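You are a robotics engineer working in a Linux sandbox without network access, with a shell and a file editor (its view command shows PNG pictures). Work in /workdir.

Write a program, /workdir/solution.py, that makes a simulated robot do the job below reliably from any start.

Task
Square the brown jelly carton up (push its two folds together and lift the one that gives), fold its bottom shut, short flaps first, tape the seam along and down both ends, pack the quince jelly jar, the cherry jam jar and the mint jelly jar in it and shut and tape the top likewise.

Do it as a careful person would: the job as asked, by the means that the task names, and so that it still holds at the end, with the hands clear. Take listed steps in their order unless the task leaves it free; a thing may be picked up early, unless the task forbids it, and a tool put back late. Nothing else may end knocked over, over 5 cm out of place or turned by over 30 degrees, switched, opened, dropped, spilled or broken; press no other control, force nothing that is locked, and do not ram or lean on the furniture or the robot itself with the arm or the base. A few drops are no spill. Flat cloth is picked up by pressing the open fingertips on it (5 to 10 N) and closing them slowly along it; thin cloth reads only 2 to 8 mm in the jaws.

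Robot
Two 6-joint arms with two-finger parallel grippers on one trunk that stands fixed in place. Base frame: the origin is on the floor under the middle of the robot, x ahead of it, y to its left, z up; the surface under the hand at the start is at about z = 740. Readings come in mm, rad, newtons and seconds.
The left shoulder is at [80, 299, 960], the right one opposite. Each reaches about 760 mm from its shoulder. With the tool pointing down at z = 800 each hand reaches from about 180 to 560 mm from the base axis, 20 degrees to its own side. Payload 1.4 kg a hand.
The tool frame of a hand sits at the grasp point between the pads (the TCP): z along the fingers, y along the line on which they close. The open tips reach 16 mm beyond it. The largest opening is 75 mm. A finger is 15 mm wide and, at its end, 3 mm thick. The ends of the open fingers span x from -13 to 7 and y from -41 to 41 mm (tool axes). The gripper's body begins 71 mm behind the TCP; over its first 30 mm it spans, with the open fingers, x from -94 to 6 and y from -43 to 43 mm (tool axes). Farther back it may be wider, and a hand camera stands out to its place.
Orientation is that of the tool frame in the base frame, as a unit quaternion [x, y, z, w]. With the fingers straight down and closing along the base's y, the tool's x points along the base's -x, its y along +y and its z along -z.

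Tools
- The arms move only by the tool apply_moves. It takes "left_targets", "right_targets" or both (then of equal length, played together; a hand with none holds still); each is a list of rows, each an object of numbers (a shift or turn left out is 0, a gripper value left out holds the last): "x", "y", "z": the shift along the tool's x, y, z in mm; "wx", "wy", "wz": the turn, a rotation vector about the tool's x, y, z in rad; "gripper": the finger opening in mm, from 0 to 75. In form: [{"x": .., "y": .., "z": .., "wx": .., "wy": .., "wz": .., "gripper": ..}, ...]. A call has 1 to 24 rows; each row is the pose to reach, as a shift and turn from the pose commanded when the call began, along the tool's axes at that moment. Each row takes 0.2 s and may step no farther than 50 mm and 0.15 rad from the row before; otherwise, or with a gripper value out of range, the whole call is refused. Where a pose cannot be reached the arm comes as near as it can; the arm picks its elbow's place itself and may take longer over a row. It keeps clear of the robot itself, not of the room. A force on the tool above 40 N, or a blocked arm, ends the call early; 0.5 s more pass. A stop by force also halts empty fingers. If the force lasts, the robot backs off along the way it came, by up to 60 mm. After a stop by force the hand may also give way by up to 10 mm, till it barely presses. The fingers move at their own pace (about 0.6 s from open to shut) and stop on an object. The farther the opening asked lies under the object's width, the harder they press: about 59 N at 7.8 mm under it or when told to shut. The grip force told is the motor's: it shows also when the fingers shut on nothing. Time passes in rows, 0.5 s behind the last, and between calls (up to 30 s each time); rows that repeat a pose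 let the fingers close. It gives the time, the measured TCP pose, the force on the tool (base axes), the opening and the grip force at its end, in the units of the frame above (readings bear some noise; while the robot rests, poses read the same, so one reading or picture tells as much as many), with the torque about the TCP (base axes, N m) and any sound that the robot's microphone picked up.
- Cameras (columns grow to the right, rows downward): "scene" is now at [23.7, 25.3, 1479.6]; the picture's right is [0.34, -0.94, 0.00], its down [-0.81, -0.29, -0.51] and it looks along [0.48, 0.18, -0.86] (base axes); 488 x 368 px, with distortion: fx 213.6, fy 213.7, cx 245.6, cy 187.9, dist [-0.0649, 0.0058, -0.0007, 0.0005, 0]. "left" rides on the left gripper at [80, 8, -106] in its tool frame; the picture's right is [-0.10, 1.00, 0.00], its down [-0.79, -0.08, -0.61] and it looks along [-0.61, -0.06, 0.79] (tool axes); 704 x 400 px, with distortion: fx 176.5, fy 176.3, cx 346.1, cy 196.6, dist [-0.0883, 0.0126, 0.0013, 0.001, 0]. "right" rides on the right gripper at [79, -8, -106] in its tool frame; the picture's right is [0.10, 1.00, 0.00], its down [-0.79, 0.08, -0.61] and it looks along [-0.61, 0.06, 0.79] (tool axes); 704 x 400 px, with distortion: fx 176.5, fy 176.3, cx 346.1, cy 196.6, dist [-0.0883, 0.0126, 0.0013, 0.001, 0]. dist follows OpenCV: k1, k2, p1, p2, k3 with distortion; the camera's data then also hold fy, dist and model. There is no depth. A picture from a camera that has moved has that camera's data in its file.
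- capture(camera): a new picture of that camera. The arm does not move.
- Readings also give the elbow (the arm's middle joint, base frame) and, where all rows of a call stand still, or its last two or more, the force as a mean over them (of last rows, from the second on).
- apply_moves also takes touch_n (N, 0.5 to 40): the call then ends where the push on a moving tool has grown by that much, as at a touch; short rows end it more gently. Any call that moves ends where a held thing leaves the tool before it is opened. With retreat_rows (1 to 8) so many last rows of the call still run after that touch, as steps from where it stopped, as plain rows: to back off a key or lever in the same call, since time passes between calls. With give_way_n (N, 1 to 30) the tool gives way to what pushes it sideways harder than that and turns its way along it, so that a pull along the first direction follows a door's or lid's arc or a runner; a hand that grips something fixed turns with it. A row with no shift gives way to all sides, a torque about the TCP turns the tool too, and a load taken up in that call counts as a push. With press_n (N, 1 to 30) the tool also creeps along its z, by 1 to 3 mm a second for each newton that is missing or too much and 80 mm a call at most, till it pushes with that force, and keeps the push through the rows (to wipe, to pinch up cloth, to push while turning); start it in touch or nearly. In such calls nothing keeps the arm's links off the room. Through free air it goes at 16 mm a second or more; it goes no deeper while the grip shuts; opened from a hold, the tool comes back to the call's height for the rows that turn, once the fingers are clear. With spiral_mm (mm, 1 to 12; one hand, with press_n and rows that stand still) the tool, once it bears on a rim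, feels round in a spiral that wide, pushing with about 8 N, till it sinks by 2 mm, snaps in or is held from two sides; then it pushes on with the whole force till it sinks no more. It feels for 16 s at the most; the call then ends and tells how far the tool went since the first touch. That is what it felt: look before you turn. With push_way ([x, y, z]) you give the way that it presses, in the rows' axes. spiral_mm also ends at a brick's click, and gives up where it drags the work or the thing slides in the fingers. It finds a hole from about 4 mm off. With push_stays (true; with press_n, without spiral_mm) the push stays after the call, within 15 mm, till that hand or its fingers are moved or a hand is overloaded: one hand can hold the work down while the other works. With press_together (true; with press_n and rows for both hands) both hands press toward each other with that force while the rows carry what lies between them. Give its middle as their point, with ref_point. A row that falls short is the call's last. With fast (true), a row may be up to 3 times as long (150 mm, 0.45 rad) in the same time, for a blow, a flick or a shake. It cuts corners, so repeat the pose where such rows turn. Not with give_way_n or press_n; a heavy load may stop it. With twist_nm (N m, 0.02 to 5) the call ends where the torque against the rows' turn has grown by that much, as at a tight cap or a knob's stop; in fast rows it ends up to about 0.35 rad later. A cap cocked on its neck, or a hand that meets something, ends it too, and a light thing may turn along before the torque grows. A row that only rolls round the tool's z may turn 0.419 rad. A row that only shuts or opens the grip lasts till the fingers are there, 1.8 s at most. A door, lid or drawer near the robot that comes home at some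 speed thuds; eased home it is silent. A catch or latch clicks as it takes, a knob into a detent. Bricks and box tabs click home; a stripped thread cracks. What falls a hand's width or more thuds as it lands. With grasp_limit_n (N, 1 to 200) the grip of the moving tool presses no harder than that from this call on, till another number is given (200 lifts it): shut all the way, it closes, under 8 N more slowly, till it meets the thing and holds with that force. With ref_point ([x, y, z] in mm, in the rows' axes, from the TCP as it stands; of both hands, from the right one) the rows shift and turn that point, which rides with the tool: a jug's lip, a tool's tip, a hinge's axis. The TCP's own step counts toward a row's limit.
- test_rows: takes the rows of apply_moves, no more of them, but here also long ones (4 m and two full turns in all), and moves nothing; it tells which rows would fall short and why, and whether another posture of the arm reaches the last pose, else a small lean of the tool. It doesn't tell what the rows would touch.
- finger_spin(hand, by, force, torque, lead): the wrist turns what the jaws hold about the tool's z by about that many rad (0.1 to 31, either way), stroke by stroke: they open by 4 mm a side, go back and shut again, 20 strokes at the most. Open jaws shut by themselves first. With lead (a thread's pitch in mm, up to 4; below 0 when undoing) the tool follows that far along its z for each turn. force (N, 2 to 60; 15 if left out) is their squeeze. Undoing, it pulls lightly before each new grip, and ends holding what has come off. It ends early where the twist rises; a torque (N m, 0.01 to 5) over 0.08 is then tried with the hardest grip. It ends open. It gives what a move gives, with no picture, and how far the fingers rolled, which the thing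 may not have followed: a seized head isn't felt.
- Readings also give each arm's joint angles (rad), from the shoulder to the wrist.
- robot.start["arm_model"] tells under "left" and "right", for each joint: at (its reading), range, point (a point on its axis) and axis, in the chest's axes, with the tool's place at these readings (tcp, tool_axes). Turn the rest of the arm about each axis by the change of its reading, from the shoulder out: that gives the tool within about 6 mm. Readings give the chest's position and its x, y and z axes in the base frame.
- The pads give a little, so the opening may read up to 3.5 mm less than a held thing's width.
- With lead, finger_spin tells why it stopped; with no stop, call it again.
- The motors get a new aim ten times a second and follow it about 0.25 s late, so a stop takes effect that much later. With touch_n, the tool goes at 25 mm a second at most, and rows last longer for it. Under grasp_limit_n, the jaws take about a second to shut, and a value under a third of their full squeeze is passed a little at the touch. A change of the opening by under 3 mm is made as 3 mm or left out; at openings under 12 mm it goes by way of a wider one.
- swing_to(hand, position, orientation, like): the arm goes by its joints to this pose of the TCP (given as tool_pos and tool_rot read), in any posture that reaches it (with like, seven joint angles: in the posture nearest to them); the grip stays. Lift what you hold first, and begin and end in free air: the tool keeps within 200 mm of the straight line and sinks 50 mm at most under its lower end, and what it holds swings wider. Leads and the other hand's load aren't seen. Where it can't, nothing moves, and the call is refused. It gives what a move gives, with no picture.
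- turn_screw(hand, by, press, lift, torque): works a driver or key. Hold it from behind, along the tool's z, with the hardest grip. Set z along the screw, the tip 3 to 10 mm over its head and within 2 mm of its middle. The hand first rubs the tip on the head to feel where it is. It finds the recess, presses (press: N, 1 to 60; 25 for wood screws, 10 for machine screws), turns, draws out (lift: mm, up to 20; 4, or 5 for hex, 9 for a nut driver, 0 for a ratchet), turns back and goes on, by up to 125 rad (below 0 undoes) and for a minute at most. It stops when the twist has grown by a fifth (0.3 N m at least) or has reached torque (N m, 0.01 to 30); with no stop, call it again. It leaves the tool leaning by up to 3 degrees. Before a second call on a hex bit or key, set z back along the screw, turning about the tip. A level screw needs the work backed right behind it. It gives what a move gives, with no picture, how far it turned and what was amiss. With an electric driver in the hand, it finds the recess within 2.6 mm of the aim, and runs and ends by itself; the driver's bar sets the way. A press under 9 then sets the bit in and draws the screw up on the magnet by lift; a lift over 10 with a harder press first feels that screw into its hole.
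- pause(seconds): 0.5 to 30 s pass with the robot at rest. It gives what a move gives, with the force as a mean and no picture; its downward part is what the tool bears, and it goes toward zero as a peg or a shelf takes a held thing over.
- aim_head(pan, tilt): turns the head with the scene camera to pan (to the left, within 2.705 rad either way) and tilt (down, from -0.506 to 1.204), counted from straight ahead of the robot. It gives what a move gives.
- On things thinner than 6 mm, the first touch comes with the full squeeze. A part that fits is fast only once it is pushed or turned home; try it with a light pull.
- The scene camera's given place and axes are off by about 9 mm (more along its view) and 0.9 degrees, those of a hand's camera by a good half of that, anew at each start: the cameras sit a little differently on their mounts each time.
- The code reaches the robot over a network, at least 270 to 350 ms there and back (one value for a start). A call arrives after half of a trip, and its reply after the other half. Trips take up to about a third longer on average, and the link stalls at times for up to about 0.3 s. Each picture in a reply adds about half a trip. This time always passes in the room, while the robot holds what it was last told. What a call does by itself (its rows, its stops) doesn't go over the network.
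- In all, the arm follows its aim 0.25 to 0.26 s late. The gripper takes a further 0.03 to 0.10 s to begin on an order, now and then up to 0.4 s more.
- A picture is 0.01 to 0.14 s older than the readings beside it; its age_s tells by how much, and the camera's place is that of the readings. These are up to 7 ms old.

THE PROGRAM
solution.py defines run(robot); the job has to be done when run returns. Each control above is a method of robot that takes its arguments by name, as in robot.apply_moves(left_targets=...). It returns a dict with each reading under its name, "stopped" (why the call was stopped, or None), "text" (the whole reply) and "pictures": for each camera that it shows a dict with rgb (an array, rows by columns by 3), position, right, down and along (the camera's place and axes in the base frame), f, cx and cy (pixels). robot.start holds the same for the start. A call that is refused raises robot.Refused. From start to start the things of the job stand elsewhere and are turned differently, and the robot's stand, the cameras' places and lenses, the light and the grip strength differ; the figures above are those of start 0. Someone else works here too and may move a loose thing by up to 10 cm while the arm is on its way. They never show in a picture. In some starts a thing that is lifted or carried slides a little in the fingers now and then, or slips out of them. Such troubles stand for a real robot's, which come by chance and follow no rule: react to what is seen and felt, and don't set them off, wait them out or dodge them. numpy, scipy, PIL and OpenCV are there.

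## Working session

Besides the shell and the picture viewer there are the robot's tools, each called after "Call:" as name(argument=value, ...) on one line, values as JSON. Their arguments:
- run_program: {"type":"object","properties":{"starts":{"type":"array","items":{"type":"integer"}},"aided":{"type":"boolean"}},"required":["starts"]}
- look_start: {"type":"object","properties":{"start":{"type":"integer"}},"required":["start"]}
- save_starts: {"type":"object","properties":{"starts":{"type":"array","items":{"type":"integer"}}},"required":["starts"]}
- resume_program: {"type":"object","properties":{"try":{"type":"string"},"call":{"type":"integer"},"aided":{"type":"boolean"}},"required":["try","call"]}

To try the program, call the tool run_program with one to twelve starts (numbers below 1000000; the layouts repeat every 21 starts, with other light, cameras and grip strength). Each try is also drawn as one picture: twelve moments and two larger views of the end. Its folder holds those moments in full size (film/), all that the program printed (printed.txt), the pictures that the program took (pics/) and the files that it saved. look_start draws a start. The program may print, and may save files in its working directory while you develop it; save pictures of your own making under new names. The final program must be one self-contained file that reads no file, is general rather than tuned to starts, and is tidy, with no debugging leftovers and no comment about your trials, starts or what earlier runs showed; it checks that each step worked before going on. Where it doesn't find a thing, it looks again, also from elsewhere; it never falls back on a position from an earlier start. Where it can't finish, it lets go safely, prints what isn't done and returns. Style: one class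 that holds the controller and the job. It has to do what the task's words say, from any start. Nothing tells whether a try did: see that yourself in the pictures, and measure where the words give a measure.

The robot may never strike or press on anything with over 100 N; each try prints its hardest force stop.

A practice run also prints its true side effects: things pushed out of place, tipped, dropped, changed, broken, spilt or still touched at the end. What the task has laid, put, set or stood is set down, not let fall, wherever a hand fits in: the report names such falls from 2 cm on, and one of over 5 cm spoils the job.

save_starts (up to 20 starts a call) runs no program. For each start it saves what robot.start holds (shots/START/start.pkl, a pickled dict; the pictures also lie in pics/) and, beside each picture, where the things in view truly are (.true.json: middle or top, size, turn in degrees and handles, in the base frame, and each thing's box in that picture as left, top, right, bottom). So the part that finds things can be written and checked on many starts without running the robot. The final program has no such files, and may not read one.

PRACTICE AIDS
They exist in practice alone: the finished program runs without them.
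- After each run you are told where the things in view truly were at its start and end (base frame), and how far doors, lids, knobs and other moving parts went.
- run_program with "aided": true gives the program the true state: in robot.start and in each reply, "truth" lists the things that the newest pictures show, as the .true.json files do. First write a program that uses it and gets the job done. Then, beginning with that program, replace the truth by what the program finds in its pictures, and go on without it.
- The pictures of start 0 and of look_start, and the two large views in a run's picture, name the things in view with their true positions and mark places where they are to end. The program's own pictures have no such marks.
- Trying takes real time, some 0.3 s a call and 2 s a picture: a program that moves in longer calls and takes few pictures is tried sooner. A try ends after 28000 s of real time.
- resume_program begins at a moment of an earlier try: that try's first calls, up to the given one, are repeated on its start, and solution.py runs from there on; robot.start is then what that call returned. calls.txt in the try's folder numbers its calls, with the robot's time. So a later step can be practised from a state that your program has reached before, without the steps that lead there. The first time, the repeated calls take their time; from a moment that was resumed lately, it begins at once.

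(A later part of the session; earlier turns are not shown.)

```bash
cd /workdir && cat src/c_ways.py src/d_job.py | head -c 29500
```

```text
# ---------------------------------------------------------------- ways of the hands

def fingertip(tip, R, grip=0, force=NONE):
    return Way(tip - 16 * R[:, 2], R, grip, force)


def leaning(toward, slope):
    """Tool axes that lean toward a level direction, with the camera behind and the jaws side by side."""
    return frame(lean(toward, slope), cross(UP, toward))


def edgewise(toward, slope, camera):
    """Tool axes that lean toward a level direction, with the camera beside and one jaw over the other."""
    return frame(lean(toward, slope), cross(lean(toward, slope), camera))


def backed(way, up, back=0):
    """The way raised and drawn back along the fingers, without its force."""
    return way._replace(p=way.p + up * UP - back * way.R[:, 2], force=NONE)


def run_up(way):
    """The ways through which the hand comes to a grip."""
    return [backed(way, 35, 65), backed(way, 0, 52)]


def raised(ways, up, back=0):
    return {hand: backed(way, up, back) for hand, way in ways.items()}


def dragging(start, end):
    """The end of a stroke that presses down, with the pull that friction calls for."""
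    return end._replace(force=end.force - 0.35 * end.force[2] * unit(end.p - start.p))


def between(start, end, share):
    """The pose and the forces on the hand part of the way from one way to another."""
    R = start.R @ rodrigues(share * rotvec(start.R.T @ end.R))
    forces = [(start.point, (share - 1) * start.force), (end.point, -share * end.force)]
    return start.p + share * (end.p - start.p), R, forces


def row_count(hand, start, end):
    """How many rows a straight move of the joints needs."""
    p, R = chain(hand, np.linspace(start, end, 13))[:2]
    return max(1, int(np.ceil(12 * max(norm(np.diff(p, axis=0)).max() / 45, angle_between(R[1:], R[:-1]).max() / 0.135))))


def clamp(middle, inward, reach, roll, tilt, grip, force=0):
    """Both hands pointing at each other across the carton, rolled about that line and tilted off it."""
    down, ways = turn(inward, -roll) @ -UP, {}
    for hand in HANDS:
        push = SIDE[hand] * inward
        z = push * cos(tilt) + down * sin(tilt)
        ways[hand] = fingertip(middle - reach * push, frame(z, cross(z, down)), grip, force * push)
    return ways


def hinged(hinge, inward, angle, radius, out=0):
    """A fingertip's place on the outside of a flap, the direction up the flap, and that out of it."""
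    along, outward = UP * cos(angle) + inward * sin(angle), UP * sin(angle) - inward * cos(angle)
    return hinge + radius * along + (3.5 + out) * outward, along, outward


def gun_grip(place, slope, camera_ahead):
    """A hold on the handle, in the gun's own axes."""
    return Way(vec(place, HANDLE[1], -5), frame(lean(EX, slope), -EY if camera_ahead else EY), 60)


def on_gun(at, axes, grip):
    return grip._replace(p=at + axes @ grip.p, R=axes @ grip.R)


def gun_carries(start, end):
    """Plans for carrying the gun from one pose to another, one for each hold on its handle."""
    plans = []
    for place, slope, camera_ahead in product((-50, -75, -100), (-30, -15, 0, 15, 30, 40, 50), (False, True)):
        ways = [on_gun(*pose, gun_grip(place, slope, camera_ahead)) for pose in (start, end)]
        plans.append(('right', abs(slope) / 5 - place / 10, [*ways, *[way for grip in ways for way in run_up(grip)]]))
    return plans


def rolling_axes(along, tilt):
    """Axes of the gun when it stands on its roller, tilted toward the way that it goes."""
    x, y = lean(-along, tilt), UP * sin(tilt) - along * cos(tilt)
    return np.column_stack([x, y, cross(x, y)])


def jar_balls(at, radius=34):
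    return vec(*[(*at[:2], TABLE + height, radius) for height in (20, 52)])


def gun_balls(at, axes):
    return np.c_[at + GUN_BALLS[:, :3] @ axes.T, GUN_BALLS[:, 3]]


def ball_distance(balls, points):
    return (norm(points[..., None, :] - balls[:, :3]) - balls[:, 3]).min(-1)


# ---------------------------------------------------------------- the job

PARK = {hand: Way(vec(280, 430 * SIDE[hand], 1000), leaning(EX, 0)) for hand in HANDS}
HEAD_POLE = vec(*[(0, 0, z, 50) for z in range(900, 1500, 60)])
LEVERS = vec(450, 400, 350, 250, 200, 150)      # mm / rad, to compare the lengths of moves
FRICTION = vec(0.4, 0.5, 0.5, 0.2, 0.07, 0.07)  # N m, of the joints
GRID = plan_view(vec(500, 0), 1000, 10, TABLE)[50:170]
REACH = np.min([norm((GRID - FOOT[hand])[..., :2]) for hand in HANDS], 0)
AWKWARD = np.maximum(np.abs(REACH - 325) - 45, 0)   # how far a place is from the ring that is best reached
SEARCH = [vec(x, y, TABLE) for x, y in ((480, -560), (480, 560), (600, -200), (600, 200), (300, 0))]
TAPING_GRIP = gun_grip(-50, 20, True)
# Each jar's place along and across the carton and the fingers' lean. One end stays free for its flap to dip into.
SLOTS = {'quince': (76, -23, 10), 'cherry': (46, 24, 4), 'mint': (-4, -18, 0)}
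TRIES = 5
AJAR, SQUARE = 33, 78       # the walls' angle from which the jaws fit round a fold, and from which it counts as square
# The walls' angle, the push on the two folds, and the lifting fingertip's place up its wall and off it.
POP = [(6, 10), (6, 22), (8, 22), (10, 21), (15, 17), (22, 12), (32, 9), (45, 6, 148, 3), (55, 4, 145, 4), (70, 3, 140, 5),
       (80, 3, 139, 5), (90, 3, 138, 5)]
# Angle and push on the left and on the right short flap. They are bent well past level, as they spring back.
FOLD = [(a, push, a, push) for a, push in ((0, 0), (10, 2), (20, 4), (35, 5), (50, 5), (70, 5), (90, 5))]
CREASE = {'stilted': [(a, 3.5, a, 3.5) for a in (110, 125, 140, 150)],
          'upright': [(98, 6, 100, 5)] + [(98, 12, a, 5) for a in (105, 120, 135, 148)]}
LEG = 47    # how far the tape goes down the ends
# The roller's place along the seam and above the carton, the gun's tilt, and its push along the seam and down.
TO_WALL = [(-150, -LEG, -8, 0, 0), (-140, -LEG, -8, 0, 0), (-132, -LEG, -8, 0, 0)]
FIRST_END = [(-125, -LEG, -8, 1, 0), (-125, -LEG, -8, 5, 0), (-125, -8, -8, 5, 0), (-125, -6, -8, 0, 0),
             (-128, 18, -6, 0, 0), (-102, 18, 0, 0, 0), (-102, 13, 0, 0, 1), (-102, 13, 0, 0, 5), (-48, 13, 5, 0, 5)]
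SEAM = [(-20, 13, 12, 0, 5), (10, 13, 22, 0, 5), (50, 13, 35, 0, 5), (85, 13, 46, 0, 5), (106, 13, 52, 0, 5),
        (107, 13, 52, 0, 0), (110, 17, 54, 0, 0)]
OVER_EDGE = [(133, 15, 54, 0, 0), (133, -14, 54, 0, 0), (125, -14, 54, -1, 0)]
LAST_END = [(125, -14, 54, -5, 0), (125, -LEG, 54, -5, 0), (125, -LEG, 46, -5, 0), (125, -LEG, 40, -5, 0)]


def failure(action, *arguments):
    """Does something, and gives the error if it goes wrong."""
    try:
        action(*arguments)
    except Exception as error:
        return error
    return None


class CartonPacker:
    """Controls the arms and does the job. A step that goes wrong raises RuntimeError and is begun again."""

    def __init__(self, robot):
        self.robot, self.reading = robot, robot.start
        self.random = np.random.default_rng(0)
        self.estimate, self.covariance = np.zeros(len(SPREAD)), np.diag(SPREAD ** 2)
        self.mounts = {'scene': (NONE, np.eye(3))}
        for hand in HANDS:
            view, (p, R) = make_view(robot.start['pictures'][hand]), chain(hand, self.joints(hand))[:2]
            self.mounts[hand] = (view.eye - p) @ R, R.T @ view.axes
        self.held = dict.fromkeys(HANDS)
        self.command, self.goal, self.bias, self.in_step = {}, {}, {}, {}
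        self.rest()
        self.stance, self.guesses, self.pictures = 'lying', [], {}
        self.floor = JAR_TOP + 15
        self.table = np.zeros(GRID.shape[:2])
        self.site = self.free = self.hidden = self.gun = self.gun_home = self.gun_stand = self.gun_room = None
        self.jars, self.packed, self.tries, self.snapped = {}, {}, 0, False

    # ------------------------------------------------------------ moving

    def joints(self, hand):
        return np.delete(self.reading[hand + '_joint angles'], 2).astype(float)

    def opening(self, hand):
        return self.reading[hand + '_grip_width']

    def errors(self, hand):
        return self.estimate[PARTS[hand]]

    def loads(self, hand):
        return self.held[hand].loads if self.held[hand] else []

    def balls(self, hand, q, opening):
        held = self.held[hand].balls if self.held[hand] else ()
        return arm_balls(true_chain(hand, self.errors(hand), q, self.loads(hand)), opening, held)

    def solve(self, hand, p, R, forces=()):
        return true_solve(hand, self.errors(hand), p, R, [*self.loads(hand), *forces])

    def rest(self, hands=HANDS):
        """Takes the measured poses for the commanded ones, as the robot does when it stops."""
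        for hand in hands:
            self.command[hand], self.bias[hand], self.in_step[hand] = self.joints(hand), np.zeros(6), False
            self.goal[hand] = Way(*true_chain(hand, self.errors(hand), self.joints(hand), self.loads(hand))[:2])

    def aim(self, hand, q, forces=()):
        """The command under which the soft joints come to these angles."""
        lag = torques(hand, q, [*self.loads(hand), *forces]) / STIFFNESS
        return np.clip(q - lag + self.bias[hand], LOWER + 0.01, UPPER - 0.01)

    def play(self, tracks, **options):
        """Runs through each hand's list of joint commands and openings."""
        rows, last = {hand: [] for hand in tracks}, dict(self.command)
        for points in zip(*tracks.values()):
            count = max(row_count(hand, last[hand], q) for hand, (q, _) in zip(tracks, points))
            for hand, (q, grip) in zip(tracks, points):
                rows[hand] += [(angles, grip) for angles in np.linspace(last[hand], q, count + 1)[1:]]
                last[hand] = q
        for first in range(0, max(map(len, rows.values())), 20):
            targets = {}
            for hand in rows:
                p0, R0 = chain(hand, self.command[hand])[:2]
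                targets[hand + '_targets'] = listed = []
                for self.command[hand], grip in rows[hand][first:first + 20]:
                    p, R = chain(hand, self.command[hand])[:2]
                    row = dict(zip(('x', 'y', 'z', 'wx', 'wy', 'wz'), np.r_[(p - p0) @ R0, rotvec(R0.T @ R)].tolist()))
                    listed.append(row if grip is None else dict(row, gripper=float(grip)))
            self.reading, self.pictures = self.robot.apply_moves(**targets, **options), {}
            self.snapped |= 'snap' in self.reading['text']
            if self.reading['stopped'] or 'out of reach' in self.reading['text']:
                self.rest(HANDS if self.reading['stopped'] else rows)
                raise RuntimeError(self.reading['stopped'] or 'a pose was out of reach')

    def move(self, *stages, step=36, swing=0.12, **options):
        """Moves in straight lines through stages, each of which gives a way for the same hands."""
        tracks, last = {hand: [] for hand in stages[0]}, self.goal
        for stage in stages:
            count = max(max(norm(way.p - last[hand].p) / step, angle_between(way.R, last[hand].R) / swing,
                            (norm(way.force) - norm(last[hand].force)) / 2.5, 1) for hand, way in stage.items())
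            for share, hand in product(np.linspace(0, 1, int(np.ceil(count)) + 1)[1:], stage):
                p, R, forces = between(last[hand], stage[hand], share)
                q, margin = self.solve(hand, p, R, forces)
                if margin < -0.1:
                    raise RuntimeError('a pose is out of reach')
                tracks[hand].append((self.aim(hand, q, forces), stage[hand].grip))
            last = stage
        self.goal.update(last)
        self.play(tracks, **options)

    def follow(self, hand, *ways, **options):
        self.move(*[{hand: way} for way in ways], **options)

    def wait(self, seconds):
        self.reading = self.robot.pause(seconds=seconds)

    def settle(self, hand):
        """Takes out most of the lag that friction has left."""
        self.bias[hand] += 0.7 * (self.solve(hand, *self.goal[hand][:2])[0] - self.joints(hand))
        self.follow(hand, self.goal[hand])

    def felt(self, hand, point=TIP):
        """Where a point of the hand is, given the force on it that the joints' lag shows."""
        q, loads = self.joints(hand), self.loads(hand)
        torque = STIFFNESS * (q - self.command[hand]) - torques(hand, q, loads)
        slopes = np.array([torques(hand, q, [(point, axis)]) / FRICTION for axis in np.eye(3)])
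        force = np.linalg.lstsq(slopes.T, torque / FRICTION, rcond=None)[0]
        p, R = true_chain(hand, self.errors(hand), q, [*loads, (point, force)])[:2]
        return p + R @ point

    # ------------------------------------------------------------ finding a free path

    def things(self, skip=None):
        """Balls that cover the loose things on the table."""
        balls = {name: jar_balls(at, 44) for name, at in self.jars.items()} | ({'gun': gun_balls(*self.gun)} if self.gun else {})
        return np.concatenate([HEAD_POLE] + [balls[name] for name in balls if skip not in (name, 'all')])

    def clearance(self, hand, q, opening, skip=None):
        """The least distance from the arm at these joint angles to anything else."""
        centres, radii = self.balls(hand, q, opening)
        other = np.column_stack(self.balls(OTHER[hand], self.joints(OTHER[hand]), self.opening(OTHER[hand])))
        x, y, z = np.moveaxis(centres, -1, 0)
        gaps = [z - self.floor, ball_distance(self.things(skip), centres), ball_distance(other, centres) - 10]
        if skip not in ('carton', 'all'):
            gaps.append(panel_distance(self.panels(), centres))
        # There may be walls beside the table.
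        over = [self.on_map(self.table, at) for at in (centres, centres + np.maximum(400 - x, 0)[..., None] * EX)]
        gaps.append(np.max([560 - np.abs(y), *over], 0))
        gaps = np.min(gaps, 0) - radii
        base = np.hypot(np.maximum(x - 140, 0), np.maximum(z - 900, 0)) - radii
        own = norm(centres[..., :-8, None, :] - centres[..., None, -3:, :]) - radii[:-8, None] - radii[-3:]
        return np.min([gaps.min(-1), base[..., :-4].min(-1), own.min((-1, -2))], 0)

    def room(self, hand, options, skip=None):
        """For each list of ways, how far it keeps from things and, at 100 mm a rad, from the joints' limits."""
        q, margin = self.solve(hand, *(np.array([[way[k] for way in ways] for ways in options]) for k in (0, 1)))
        room = 100 * margin.min(1)
        if (room > 0).any():
            clearance = self.clearance(hand, q[room > 0], options[0][0].grip, skip).min(1)
            room[room > 0] = np.minimum(room[room > 0], 2 * clearance + 10)
        return room

    def route(self, hand, start, end, opening):
        """Joint angles to pass through from start to end: the shortest free path among nodes scattered near both."""
        ends = np.array([start, end])
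        p, R = chain(hand, ends)[:2]
        near = np.minimum(self.clearance(hand, ends, opening), 15) - 3
        nodes = [ends, [solve(hand, *PARK[hand][:2])[0]]]
        for up, back, out in product((0, 60, 130), (0, 70), (0, 120)):
            nodes.append(solve(hand, p + up * UP - back * R[..., 2] + out * SIDE[hand] * EY, R)[0])
        nodes = np.concatenate(nodes)
        swung = np.c_[nodes[np.arange(len(nodes)) % 2 ^ 1, 0], nodes[:, 1:]]
        nodes = np.r_[nodes, swung, np.tile(nodes, (4, 1)) + self.random.normal(0, 0.25, (4 * len(nodes), 6))]

        def free(q):
            away = norm(((q[:, None] - ends) * LEVERS))
            return self.clearance(hand, q, opening) > np.minimum((near + 0.1 * away).min(1), 15)

        usable = free(nodes) & (nodes > LOWER + 0.05).all(1) & (nodes < UPPER - 0.05).all(1) & (nodes[:, 2] > 0.45)
        nodes = np.r_[ends, nodes[2:][usable[2:]]]
        lengths, checked = norm((nodes[:, None] - nodes) * LEVERS) + 60, set()
        for _ in range(1500):
            before, path = dijkstra(lengths, indices=0, return_predecessors=True)[1], [1]
            while path[0] > 0:
                path.insert(0, before[path[0]])
            if path[0] < 0:
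                break
            for a, b in set(zip(path, path[1:])) - checked:
                if not free(np.linspace(nodes[a], nodes[b], int(lengths[a, b] / 20))).all():
                    lengths[a, b] = lengths[b, a] = np.inf
                    break
                checked.add((a, b))
            else:
                return nodes[path[1:]]
        raise RuntimeError('there is no free path')

    def travel(self, hand, way):
        """Goes through free air to a way."""
        start = self.solve(hand, *self.goal[hand][:2])[0]
        end, margin = self.solve(hand, way.p, way.R)
        if margin < -0.1:
            raise RuntimeError('a pose is out of reach')
        nodes = self.route(hand, start, end, max(self.opening(hand), way.grip or 0))
        self.goal[hand], self.bias[hand] = way, np.zeros(6)
        self.play({hand: [(self.aim(hand, q), way.grip) for q in nodes]})

    def park(self, *hands):
        """Takes the hands out of the way, and there renews a commanded pose that a stop has left uncertain."""
        for hand in hands or HANDS:
            if norm(self.goal[hand].p - PARK[hand].p) > 1:
                self.travel(hand, PARK[hand])
            if not self.in_step[hand]:
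                p, R = chain(hand, self.command[hand])[:2]
                self.reading = self.robot.swing_to(hand=hand, position=p.tolist(),
                                                   orientation=Rotation.from_matrix(R).as_quat().tolist())
                self.in_step[hand] = True

    # ------------------------------------------------------------ holding things

    def pick(self, hand, way, squeeze, width, balls, weight, balance):
        """Goes to a grip, closes on a thing of the given width and lifts it."""
        self.follow(hand, run_up(way)[1], step=15)
        self.settle(hand)
        self.follow(hand, way, step=11)
        self.follow(hand, *[way._replace(grip=0)] * 2, grasp_limit_n=squeeze)
        if abs(self.opening(hand) - width) > 5:
            raise RuntimeError('the grip missed')
        self.held[hand] = SimpleNamespace(origin=way, balls=np.c_[(balls[:, :3] - way.p) @ way.R, balls[:, 3]],
                                          loads=[((balance - way.p) @ way.R, -weight * UP)])
        self.follow(hand, backed(way._replace(grip=None), 35), step=15)

    def release(self, hand, way):
        """Lets the held thing down the last bit of the way and opens."""
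        self.follow(hand, backed(way._replace(grip=None), 14), step=15)
        self.held[hand].loads = []
        self.follow(hand, way._replace(grip=None), step=6)
        self.follow(hand, way, way, grasp_limit_n=200)
        self.held[hand] = None

    def put(self, hand, way):
        self.travel(hand, backed(way._replace(grip=None), 35))
        self.release(hand, way)
        self.follow(hand, run_up(way)[0])

    def withdraw(self):
        """Puts back what is held, and takes the hands off whatever they touch."""
        for hand in HANDS:
            if self.opening(hand) < 10:
                self.held[hand] = None
        self.move(raised(self.goal, 0))
        for hand in sorted(HANDS, key=lambda hand: self.held[hand] is not None):
            if self.held[hand]:
                self.put(hand, self.held[hand].origin)
            elif self.clearance(hand, self.joints(hand), self.opening(hand)) < 25:
                way = self.goal[hand]._replace(grip=min(75, self.opening(hand) + 15))
                away = [way for way in (backed(way, 10, 50), backed(way, 80, 50)) if self.solve(hand, *way[:2])[1] > -0.1]
                self.follow(hand, way, *away, step=20, grasp_limit_n=200)
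            if self.held[OTHER[hand]]:
                self.park(hand)
        self.park()

    # ------------------------------------------------------------ looking

    def look(self, name):
        """A camera's view; a new picture is taken if the robot has moved since the last."""
        if name not in self.pictures:
            if name != 'scene':
                self.wait(0.5)
            self.pictures[name] = view = make_view(self.robot.capture(camera=name)['pictures'][name])
            view.name, view.told = name, (view.eye, view.axes)
            view.arms = {hand: (self.joints(hand), self.opening(hand)) for hand in HANDS}
            if name != 'scene':
                view.q, view.loads = self.joints(name), self.loads(name)
        return self.placed(self.pictures[name])

    def placed(self, view):
        """The view with its camera, and the parts of the robot that may be in its way, as now calibrated."""
        view.mount = self.mounts[view.name]
        place_camera(view, self.estimate)
        balls = np.concatenate([np.column_stack(self.balls(hand, *view.arms[hand]))[:8 if hand == view.name else None]
                                for hand in HANDS])
        view.balls = balls[:, :3], balls[:, 3]
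        return view

    def viewpoints(self, hand, target, count, direction=None, within=42):
        """Well spread ways from which the hand's camera sees the target, in an order that keeps the moves short."""
        q = self.random.uniform((-0.9, -0.3, 0.7, -1.35, 0.3, -1.85), (1.3, 1.1, 2.4, 1.35, 2.8, 1.85), (80000, 6))
        p, R = true_chain(hand, self.errors(hand), q)[:2]
        eye = p + R @ self.mounts[hand][0]
        rays = unit(target - eye)
        good = (dot(rays, R[..., 2]) > cos(22 if direction is None else 40)) & (eye[:, 2] > 920) & (norm(target - eye) < 480)
        if direction is not None:
            good &= (np.abs(dot(rays, R[..., 0]) + 0.12) < 0.15) & (rays @ direction > cos(within))
        good &= (p[:, 2] > 880) & (SIDE[hand] * p[:, 1] > -120) & (norm(p[:, :2]) < 640)
        good[good] = self.clearance(hand, q[good], 75) > 25
        q, p, R, chosen, last = q[good], p[good], R[good], [0] if good.any() else [], self.joints(hand)
        while 0 < len(chosen) < count:
            chosen.append(norm(q[:, None] - q[chosen]).min(1).argmax())
        while chosen:
            k = chosen.pop(norm((q[chosen] - last) * LEVERS).argmin())
            last = q[k]
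            yield Way(p[k], R[k], 75)

    def views(self, targets=()):
        """Views from the parked robot, and after them, for as long as more are asked for, from above the targets."""
        self.park()
        for name in ('scene', *HANDS):
            yield self.look(name)
        for target in targets:
            hand = 'left' if target[1] > 0 else 'right'
            self.park(OTHER[hand])
            for way in self.viewpoints(hand, level(target, TABLE), 2, -UP):
                self.travel(hand, way)
                yield self.look(hand)
                yield self.look('scene')

    @property
    def carton(self):
        return self.estimate[CARTON]

    def panels(self):
        return carton_panels(self.stance, self.carton)

    def carton_frame(self):
        """The carton's middle, and the level directions along and across it."""
        return carton_middle(self.stance, self.carton), heading(self.carton[2]), heading(self.carton[2] + 90)

    def expect(self, stance, state):
        """Believes the carton to be in a new state. The old one stays a guess until it has been seen."""
        self.guesses.append((self.stance, self.carton))
        self.stance, self.estimate[CARTON] = stance, state

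    def fit(self, view, stance, state):
        estimate, spread = self.estimate.copy(), np.zeros(len(SPREAD))
        estimate[CARTON], spread[CARTON] = state, np.r_[15, 15, 5, 5, np.full(8, 3)]
        if stance == 'lying' and state[WALL_ANGLE] < 5:
            estimate[CARTON[WALL_ANGLE]], spread[CARTON[WALL_ANGLE:]] = FLAT, 0
        estimate, _, share = refine(self.placed(view), stance, estimate, np.diag(spread ** 2))
        return share, stance, estimate[CARTON]

    def measure(self, view):
        """The best fit of the carton to a view, looked for farther off if it isn't where it is thought to be."""
        fits = [self.fit(view, self.stance, self.carton)]
        if fits[0][0] < 0.75:
            blob, turns = carton_blob(self.placed(view)), np.arange(-90, 90, 10)[:, None] * (np.arange(12) == 2)
            for stance, state in [(self.stance, self.carton), *self.guesses]:
                laid = max((overlay(view, blob, stance, state + by) for by in turns), key=lambda found: found[0])[1]
                fits += [self.fit(view, stance, guess) for guess in (state, laid)]
        return max(fits, key=lambda fit: fit[0])

    def locate(self):
        """Measures the carton with the scene camera; failing that, with the hands parked and from elsewhere."""
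        share, stance, state = self.measure(self.look('scene'))
        views = self.views([self.carton, *SEARCH])
        while share < 0.6:
            view = next(views, None)
            if view is None:
                raise RuntimeError('the carton is not to be seen')
            share, stance, state = self.measure(view)
        self.stance, self.estimate[CARTON], self.guesses = stance, state, []

    def confirm(self):
        """Makes sure that the carton has stayed put while the hands came."""
        share, _, state = self.measure(self.look('scene'))
        if share > 0.65 and (norm(state[:2] - self.carton[:2]) > 8 or abs(state[2] - self.carton[2]) > 4):
            self.estimate[CARTON] = state
            raise RuntimeError('the carton has moved')

    def find_flat_carton(self):
        """Finds the flat carton, and by its slots which way round it lies."""
        self.park()
        self.reading, self.pictures = self.robot.aim_head(pan=0, tilt=1.0), {}
        self.estimate[CARTON] = np.r_[450, 0, -90, FLAT, np.zeros(8)]
        self.locate()
        view, turned = self.look('scene'), self.carton + 180 * (np.arange(12) == 2)
        if slot_depth(view, turned) > slot_depth(view, self.carton):
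            self.estimate[CARTON] = turned
            self.locate()

    def calibrate(self):
        """Finds the errors of arms and cameras from many views of the flat carton."""
        for hand in HANDS:
            self.locate()
            views = [self.look('scene')]
            for way in self.viewpoints(hand, carton_middle('lying', self.carton), 7):
                self.travel(hand, way)
                views.append(self.look(hand))
            self.park(hand)
            self.confirm()
            self.mounts[hand] = camera_mount(views[1:])
            before, covariance, fitting = self.estimate, self.covariance.copy(), 0
            covariance[CARTON] = covariance[:, CARTON] = 0
            covariance[CARTON[:3], CARTON[:3]] = vec(20, 20, 6) ** 2
            for view in views:
                *update, share = refine(self.placed(view), 'lying', self.estimate, covariance)
                if share > 0.55:
                    (self.estimate, covariance), fitting = update, fitting + 1
            if fitting < 6:
                self.estimate = before
                raise RuntimeError('the views of the carton disagree')
            self.covariance = covariance
            self.follow(hand, PARK[hand])

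    def on_map(self, image, points):
        cells = np.clip(np.round((points - GRID[0, 0])[..., :2] / 10).astype(int), 0, np.array(GRID.shape[:2]) - 1)
        return image[cells[..., 0], cells[..., 1]]

    def survey(self):
        """Maps the table, finds the things on it, and chooses places for the work and for the gun."""
        bare = np.any([bare_table(view, GRID) for view in self.views()], 0) & (GRID[..., 0] > 180)
        bare = cv2.morphologyEx(bare.astype(np.uint8), cv2.MORPH_OPEN, np.ones((5, 5), np.uint8))
        covered = panel_distance(self.panels(), GRID) < 30
        labels = cv2.connectedComponents(bare | covered)[1]
        bare = (bare > 0) & (labels == self.on_map(labels, level(self.carton, TABLE)))
        if not bare.any():
            raise RuntimeError('the table is not to be seen')
        hull = cv2.fillConvexPoly(np.zeros(bare.shape, np.uint8), cv2.convexHull(np.argwhere(bare)[:, ::-1]), 1)
        self.table = 10 * cv2.distanceTransform(hull, cv2.DIST_L2, 5)
        self.find_jars()
        self.find_gun()
        covered |= ball_distance(self.things(), GRID + 25 * UP) < 40
        self.free = 10 * cv2.distanceTransform(hull & (bare | covered), cv2.DIST_L2, 5)
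        self.hidden = ~in_sight(self.look('scene'), GRID + 72 * UP)
        sites = GRID[self.table >= min(125, self.table.max())]
        self.site = sites[norm(sites - vec(390, 0, TABLE)).argmin()] - vec(390, 0, TABLE)
        self.floor, self.gun_home = TABLE, self.gun

    def find_jars(self):
        """Finds the jars that aren't packed; tells them apart at first by colour, later by where they last were."""
        names, finds, groups = [name for name in SLOTS if name not in self.packed], [], []

        def known(group):
            return any(norm(group[0].at - at) < 25 for at in self.jars.values())

        def sure(group):
            return known(group) or any(norm(jar.eye - group[0].eye) > 50 for jar in group)

        def targets():
            yield from (at for at in self.jars.values() if all(norm(jar.at - at) > 25 for jar in finds))
            for spot in SEARCH:
                yield from [group[0].at for group in groups if not sure(group) and group[0].score > 0.6][:1]
                yield spot

        if not names:
            return
        for count, view in enumerate(self.views(targets())):
            finds += [jar for jar in find_jars(view, v
```

```bash
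cd /workdir && cat src/c_ways.py src/d_job.py | tail -c +29501
```

```text
ec(480, 0), 700) if jar.slant < 2.3
                      and max(self.on_map(self.table, jar.at + vec([0], [35]) * EX)) > 15
                      and panel_distance(self.panels(), jar.at - 30 * UP) > 24 and self.place_in_carton(jar.at) is None]
            groups, left = [], sorted(finds, key=lambda jar: jar.slant)
            while left:
                groups.append([jar for jar in left if norm(jar.at - left[0].at) < 35])
                left = [jar for jar in left if norm(jar.at - left[0].at) >= 35]
            groups.sort(key=lambda group: (known(group), sure(group), max(jar.score for jar in group)), reverse=True)
            if sum(map(sure if count >= 2 else known, groups)) >= len(names):
                break
        else:
            raise RuntimeError('a jar is not to be seen')
        groups = groups[:len(names)]
        places = np.array([group[0].at for group in groups])
        if self.jars:
            costs = norm(np.array([self.jars[name] for name in names])[:, None] - places)
        else:
            green, orange = np.array([np.median([(jar.green, jar.orange) for jar in group], 0) for group in groups]).T
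            costs = np.array([-orange, 0 * orange, -1e4 * green])
        self.jars = dict(zip(names, places[linear_sum_assignment(costs)[1]]))
        self.park()

    def find_gun(self):
        for view in self.views([self.gun[0], *SEARCH] if self.gun else SEARCH):
            guns = find_gun(view, vec(550, -250), 600)
            if guns:
                gun = max(guns, key=lambda gun: gun.score)
                self.gun = gun.at, gun.axes
                return self.park()
        raise RuntimeError('the tape gun is not to be seen')

    def take_stock(self):
        """Finds everything again, and clears away jars that stand in the way."""
        self.park()
        self.locate()
        self.find_jars()
        self.find_gun()
        self.clear_jars()
```

```bash
cd /workdir && sed -n 1,330p src/e_steps.py
```

```text
    # ------------------------------------------------------------ jars

    def grasp(self, hand, at, slope, height, skip=None):
        """The best way to grip a jar standing there with the fingers leaning so, and the room that it leaves."""
        outward, turns = bearing(at - FOOT[hand]), np.arange(-100, 101, 20)
        ways = [Way(level(at, height), leaning(heading(outward + by), slope), 75) for by in turns]
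        rooms = self.room(hand, [[way, backed(way, 35), *run_up(way)] for way in ways], skip)
        k = np.argmax(np.minimum(rooms, 22) - np.abs(turns) / 10)
        return ways[k], rooms[k]

    def packing_grasp(self, name, at):
        """The hand, the way and the room for gripping a jar by its lid, as the carton is narrow."""
        options = [(hand, *self.grasp(hand, at, -SLOTS[name][2], JAR_TOP - 4, name)) for hand in HANDS]
        return max(options, key=lambda option: option[2])

    def take_jar(self, hand, name, way):
        """Picks a jar up, after looking at it again from just short of the grip if the hand doesn't hide it."""
        self.travel(hand, run_up(way)[0])
        at, upright = self.jars[name], way.R[2, 2] < -0.9
        for view in map(self.look, (hand, 'scene') if way.R[2, 2] < -0.8 else ('scene',)):
            near = [jar for jar in find_jars(view, at, 130) if ball_distance(self.things(name), jar.at) > 0]
            shifts = [jar.at - at for jar in near if norm(jar.at - at) < 25]
            if shifts and view.name == hand:
                at = at + (shifts[0] if upright else (shifts[0] @ way.R[:, 1]) * way.R[:, 1])
            if shifts:
                break
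        else:
            if upright or in_sight(view, at) or not self.tries and any(jar.score > 0.8 for jar in near):
                raise RuntimeError('the jar is not where it was')
        self.pick(hand, way._replace(p=level(at, way.p[2])), 35, 52, jar_balls(at), JAR_WEIGHT, at - 38 * UP)

    def shift_jar(self, name, costs):
        """Carries a jar to the cheapest free cell of the map that a hand can take it to."""
        at = self.jars[name]
        taken = ball_distance(self.things(name), GRID + 30 * UP) < 62
        taken |= (panel_distance(self.panels(), GRID + 30 * UP) < 60) | (self.free < 50)
        costs = np.where(taken, np.inf, costs + 150 * self.hidden + 0.1 * norm(GRID - at))[::2, ::2]
        grips = [(hand, slope, TABLE + 45 + slope / 5) for slope in (0, 20, 35, 48, 58) for hand in HANDS]
        grips = [(grip, way) for grip in grips for way, room in [self.grasp(grip[0], at, *grip[1:], name)] if room > 8]
        for k in np.argsort(costs, None)[:np.isfinite(costs).sum()]:
            spot = GRID[::2, ::2].reshape(-1, 3)[k]
            for (hand, slope, height), way in grips:
                if abs(norm((spot - FOOT[hand])[:2]) - 330 - 4.5 * slope) < 150 and SIDE[hand] * spot[1] > -200:
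                    end, room = self.grasp(hand, spot, slope, height, name)
                    if room > 12 and self.packing_grasp(name, spot)[2] > 20:
                        self.take_jar(hand, name, way)
                        del self.jars[name]
                        try:
                            return self.put(hand, end)
                        finally:
                            self.jars[name] = level(spot, JAR_TOP)
        raise RuntimeError('there is nowhere to put a jar')

    def in_the_way(self, points):
        """How deep points lie in the space that hands and carton sweep."""
        x, y, _ = np.moveaxis(points - self.site, -1, 0)
        return np.maximum(np.minimum(155 - np.abs(x - 420), 470 - np.abs(y - 10)),
                          np.minimum(220 - np.abs(x - 420), 190 - np.abs(y)))

    def clear_jars(self):
        """Takes the jars out of the way of the work, the lying carton's way to its place included."""
        states = [self.carton]
        if self.stance == 'lying' and self.carton[WALL_ANGLE] < SQUARE:
            while self.carton[WALL_ANGLE] < AJAR and self.next_slide(states[-1]).any():
                states += list(states[-1] + np.linspace(0.25, 1, 4)[:, None] * self.next_slide(states[-1]))
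            states.append(sheared(states[-1], 150))

        def depth(points):
            swept = np.min([panel_distance(carton_panels(self.stance, state), points + 30 * UP) for state in states], 0)
            kept = ball_distance(self.gun_room, points + 45 * UP)
            return np.max([self.in_the_way(points), 55 - swept, 58 - kept], 0)

        for _ in range(3 * len(SLOTS)):
            names = [name for name, at in self.jars.items() if depth(level(at, TABLE)) > 0]
            if not names:
                return
            costs = np.interp(depth(GRID), [-45, -12, -8, 500], [0, 70, 1e4, 1.05e4]) + AWKWARD
            self.shift_jar(min(names, key=lambda name: self.on_map(REACH, self.jars[name])), costs)
            self.park()
        raise RuntimeError('the jars stay in the way')

    def pack(self, name):
        """Stands a jar in the carton; one that is far off is first brought nearer."""
        along, across, slope = SLOTS[name]
        self.park()
        self.locate()
        if self.tries and self.count_as_packed(name, map(self.look, ('scene', *HANDS))):
            return
        self.drag(345, 0, 180, 40)
        self.find_jars()
        for _ in range(3):
            hand, way, room = self.packing_grasp(name, self.jars[name])
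            if room > 10:
                break
            self.shift_jar(name, AWKWARD + 1e3 * (panel_distance(self.panels(), GRID) < 130))
            self.park()
        else:
            raise RuntimeError('a jar is out of reach')
        middle, d, i = self.carton_frame()

        def inside(place, z, slope, grip=None):
            return Way(level(middle + place * d + across * i, z), leaning(-d, -slope), grip)

        self.take_jar(hand, name, way)
        origin = self.jars.pop(name)
        try:
            self.travel(hand, inside(10, 1003, -18))
            self.confirm()
            first = min(along, 62) if not 0 < along < 60 else 15
            self.follow(hand, inside(15, 940, -5), inside(first, 900, slope), step=25)
            self.settle(hand)
            self.follow(hand, inside(first, 828, slope), inside(along, 828, slope), step=18)
            self.release(hand, inside(along, 814 if along > 0 else 811, slope, 61))
            self.follow(hand, inside(along, 880, slope), inside(10, 960, -12), inside(10, 1000, -18), step=30)
            if not self.count_as_packed(name, [self.look(hand)]) and not self.count_as_packed(name, self.views([middle])):
                raise RuntimeError('a jar does not stand in the carton')
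        except RuntimeError:
            self.jars[name] = origin
            raise

    def place_in_carton(self, point):
        """A point's place along and across the upright carton, or None if it lies outside."""
        middle, d, i = self.carton_frame()
        place = vec(d, i) @ (point - middle)
        return place if self.stance == 'upright' and (np.abs(place) < (HALF_LENGTH, HALF_WIDTH)).all() else None

    def count_as_packed(self, name, views):
        """Whether a view shows a jar in the carton besides those already packed."""
        for view in views:
            for jar in find_jars(view, self.carton, 130):
                place = self.place_in_carton(jar.at)
                if place is not None and all(norm(place - other) > 32 for other in self.packed.values()):
                    self.packed[name] = place
                    self.jars.pop(name, None)
                    return True
        return False

    # ------------------------------------------------------------ squaring up

    def next_slide(self, state):
        """The next change that takes the flat carton toward its place: first shifts, then turns."""
        miss = np.r_[self.site[:2] + (420, -22) - sheared(state, FLAT)[:2], wrap(-90 - state[2]), np.zeros(9)]
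        if norm(miss[:2]) < 18 and abs(miss[2]) < 5:
            return 0 * miss
        miss[2] = np.clip(miss[2], -70, 70) if norm(miss[:2]) < 70 else 0
        return miss

    def slide(self):
        """Slides the flat carton to its place under the fingertips: one hand shifts it, both hands turn it."""
        for _ in range(7):
            self.take_stock()
            change = self.next_slide(self.carton)
            if not change.any():
                return
            states = sheared(self.carton, FLAT) + np.linspace(0, 1, 7)[:, None] * change
            above = 45 + 150 * sin(self.carton[WALL_ANGLE])
            if change[2]:
                offset = vec(135 * sin(states[3, 2]), 105 * cos(states[3, 2]), 0)
                paths = {hand: [fingertip(level(state, TABLE + 9) + SIDE[hand] * turn(UP, state[2]) @ offset,
                                          leaning(EX, 11), 0, -7 * UP) for state in states] for hand in HANDS}
            else:
                plans = []
                for hand, place, toward, slope in product(HANDS, (-100, 0, 100), range(0, 360, 30), (0, 15, 30)):
                    ways = [fingertip(level(state, TABLE + 9) + place * heading(state[2]),
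                                      leaning(heading(toward), slope), 75, -12 * UP) for state in states]
                    plans.append((hand, abs(place) / 20 + slope / 5, [backed(ways[0], above), *ways, backed(ways[-1], above)]))
                hand, ways = self.best(plans)
                paths = {hand: ways[1:-1]}
            first = {hand: ways[0] for hand, ways in paths.items()}
            self.approach(raised(first, above))
            self.move(raised(first, 12), step=15)
            self.move(raised(first, 0), first, step=4)
            self.expect('lying', self.carton + change)
            self.move(*[{hand: dragging(*ways[k:k + 2]) for hand, ways in paths.items()} for k in range(6)], step=12)
            last = {hand: ways[-1] for hand, ways in paths.items()}
            self.move(last, raised(last, 0), raised(last, above))
        raise RuntimeError('the flat carton does not slide to its place')

    def best(self, plans, skip='carton'):
        """Of plans, each a hand, a cost and ways, the cheapest that leaves enough room."""
        rated = []
        for hand in {plan[0] for plan in plans}:
            own = [plan for plan in plans if plan[0] == hand]
            rooms = self.room(hand, [ways for _, _, ways in own], skip)
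            rated += [(min(room, 40) - cost, hand, ways) for room, (_, cost, ways) in zip(rooms, own) if room > 0]
        if not rated:
            raise RuntimeError('no hand reaches there')
        return max(rated, key=lambda plan: plan[0])[1:]

    def approach(self, ways):
        """Brings the hands to their first ways, and looks whether the carton is still there."""
        for hand, way in ways.items():
            self.travel(hand, way)
        self.confirm()

    def lower_folds(self):
        """The edges of the wall that the carton lies on, the direction from left to right, and the side for the cameras."""
        u = heading(self.carton[2])
        middle = carton_middle('lying', sheared(self.carton, 0)) - 75 * u
        return middle - 110 * u, middle + 110 * u, u, cross(u, UP)

    def pop_open(self):
        """Pushes the two folds together, lifts the one that gives, and holds the walls square."""
        (left, right, u, camera), start = self.lower_folds(), self.carton[WALL_ANGLE]
        stop, right, rise = level(left - 8 * u, TABLE + TIP_CORNER), right - 6 * u, 0

        def folds(angle, push=0, radius=151, out=2.5, gap=0):
            tip = hinged(right, -u, angle - 90, radius + gap, out - 3.5)[0] + rise * UP
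            return {'left': fingertip(stop, edgewise(u, 50, camera), 0, push * u - 3 * UP),
                    'right': fingertip(tip, edgewise(-u, 50, camera), 0, -push * u)}

        # The right fingertip has to meet its fold within 2 mm in height, so it first feels for the table.
        touch = folds(start, gap=30)
        touch['right'] = touch['right']._replace(p=level(touch['right'].p, touch['left'].p[2]), force=-3 * UP)
        self.approach(raised(touch, 45))
        self.move(raised(touch, 10), raised(touch, 0), touch, touch, step=7)
        rise = self.felt('right')[2] - stop[2] + (self.tries + 1) % 3 - 1
        height = folds(start)['right'].p[2]
        self.move(folds(start, gap=30))
        for gap in (22, 15, *range(9, -25, -3)):
            self.move(folds(start, gap=gap))
            lag = self.felt('right', NONE) - level(self.goal['right'].p, height)
            if lag @ u > 5:
                break
            rise -= 0.6 * lag[2]
        stop, right = self.felt('left'), right + (gap + lag @ u) * u
        self.move(*[folds(start, push) for push in range(2, 6)], step=4)
        self.move(*[folds(*row) for row in POP if start < 8 or row[0] > start + 5 and row[1] < 10], step=15)
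        share, _, state = self.fit(self.look('scene'), 'lying', sheared(self.carton, 90))
        if share < 0.55 or state[WALL_ANGLE] < 70:
            self.move(*[folds(angle, 0, 145, 8) for angle in (65, 40, 20)], folds(10, gap=25), step=15)
            raise RuntimeError('the carton stays flat')
        self.guesses.append(('lying', sheared(state, 30)))
        self.expect('lying', state)

    def square_up(self):
        """Opens the carton and bends its walls well past square, a fold between the jaws, as they spring back."""
        def fork(angle, down=0, over=0, out=0):
            _, along, outward = hinged(right, -u, angle - 90, 0)
            tip = right + 150 * along + (3 / sin(angle / 2) - 12 / np.tan(np.radians(angle / 2)) + out) * unit(along + u)
            return fingertip(tip, edgewise(-u, min(62, 90 - angle / 2), camera), 24, -down * along - over * outward)

        def stop(back, up, slope=58):
            return fingertip(left - back * u + up * UP, edgewise(u, slope, camera))

        self.take_stock()
        if self.carton[WALL_ANGLE] > SQUARE:
            return
        popped = self.carton[WALL_ANGLE] < AJAR
        if popped:
            self.slide()
            self.pop_open()
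        (left, right, u, camera), start = self.lower_folds(), self.carton[WALL_ANGLE]
        if popped:
            self.move(*[{'left': stop(2, 0), 'right': fork(start, 3, 3, out)} for out in (12, 6, 0, 0)])
        else:
            self.approach({'left': stop(25, 35), 'right': fork(start, out=55)})
            self.move({'left': stop(14, 0), 'right': fork(start, out=20)}, {'left': stop(4, 0), 'right': fork(start)}, step=10)
        self.follow('right', *[fork(a, np.interp(a, [35, 70], [1, 4]), np.interp(a, [35, 80], [1, 3]))
                               for a in np.arange(106, start, -8)[::-1]])
        self.follow('left', stop(105, 25), stop(200, 70, 35))
        self.follow('right', *[fork(a, np.interp(a, [114, 140], [3.5, 2.5]), np.interp(a, [114, 140], [3.5, 6]))
                               for a in np.linspace(114, 142, 6)], step=15)
        self.wait(4 + 4 * self.tries)
        self.follow('right', *[fork(a, 2, (a - 90) / 20) for a in (130, 120, 110, 100, 90)], fork(88), fork(86, out=50))
        self.guesses += [('lying', sheared(self.carton, angle)) for angle in (60, 75)]
        self.expect('lying', sheared(self.carton, 86))
        self.park()
        self.locate()
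        if self.carton[WALL_ANGLE] < SQUARE:
            raise RuntimeError('the carton springs back')

    # ------------------------------------------------------------ turning and moving the carton

    def tip_over(self, inward, reach, grip, roll, start, top, end):
        """Takes the carton between the open hands and turns its top away from the robot by a quarter."""
        def hold(at, share=0, gap=0, force=8, line=-EY):
            angle = roll + 90 * share
            tilt = min(18, np.degrees(np.arcsin(min(1, 0.225 / abs(cos(angle))))))
            return clamp(at, line, reach + gap, angle, tilt + gap / 3, grip, force)

        self.approach(hold(start + 15 * UP, 0, 28, 0, inward))
        self.move(*[hold(start, 0, gap, force, inward) for gap, force in ((22, 0), (0, 0), (0, 8))], step=10)
        above = vec(start[0], end[1], top)
        self.move(hold(start + 10 * UP, line=inward), hold(above),
                  *[hold(above + share * (level(end, top) - above), share) for share in np.linspace(0, 1, 16)[1:]],
                  hold(end + 15 * UP, 1), step=15)
        self.move(hold(end - 2 * UP, 1), step=4)
        self.move(hold(end, 1, 0, 0), hold(end, 1, 8, 0), hold(end, 0.85, 26, 0), step=10)

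    def stand_up(self):
        """Stands the square carton on its top flaps, bottom up."""
        self.take_stock()
        if self.stance == 'lying':
            middle, d, _ = self.carton_frame()
            end = self.site + vec(390, 0, 866)
            self.tip_over(d, 114, 60, -55, middle, 905, end)
            self.expect('stilted', np.r_[end[:2], 90, 90, np.zeros(8)])
            self.park()
            self.locate()
        if self.stance != 'stilted':
            raise RuntimeError('the carton has not turned')

    def drag(self, x, y, yaw, tolerance=14):
        """Pinches a long flap's edge and draws the standing carton to a place."""
        def pinch(state, side, place, slope, way_round):
            inward, angle = -side * heading(state[2] + 90), state[9 - side]
            hinge = carton_middle(self.stance, state) + LONG_HINGE * UP - HALF_WIDTH * inward + place * heading(state[2])
            return Way(hinged(hinge, inward, angle, FLAP - 23, -3.5)[0],
                       turn(cross(UP, inward), angle) @ leaning(way_round * heading(state[2]), slope), 45)

        for _ in range(4):
            self.park()
            self.locate()
            change = np.r_[self.site[:2] + (x, y) - self.carton[:2], yaw - self.carton[2], np.zeros(9)]
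            if norm(change[:2]) < tolerance and abs(change[2]) < tolerance / 2.8:
                return
            plans = []
            for hand, *grip in product(HANDS, (1, -1), (-60, 0, 60), (-15, 0, 15, 30), (1, -1)):
                ways = [pinch(state, *grip) for state in self.carton + np.linspace(0, 1, 7)[:, None] * change]
                plans.append((hand, abs(grip[1]) / 20, [backed(ways[0], 0, 62), *ways, backed(ways[-1], 0, 62)]))
            hand, ways = self.best(plans)
            self.approach({hand: ways[0]})
            self.follow(hand, ways[1])
            self.follow(hand, *[ways[1]._replace(grip=0)] * 2, grasp_limit_n=30)
            self.expect(self.stance, self.carton + change)
            self.follow(hand, *[backed(way, 3)._replace(grip=0) for way in ways[1:-1]], ways[-2]._replace(grip=0),
                        step=18, swing=0.08)
            self.follow(hand, ways[-2], ways[-2], ways[-1], grasp_limit_n=200)
```

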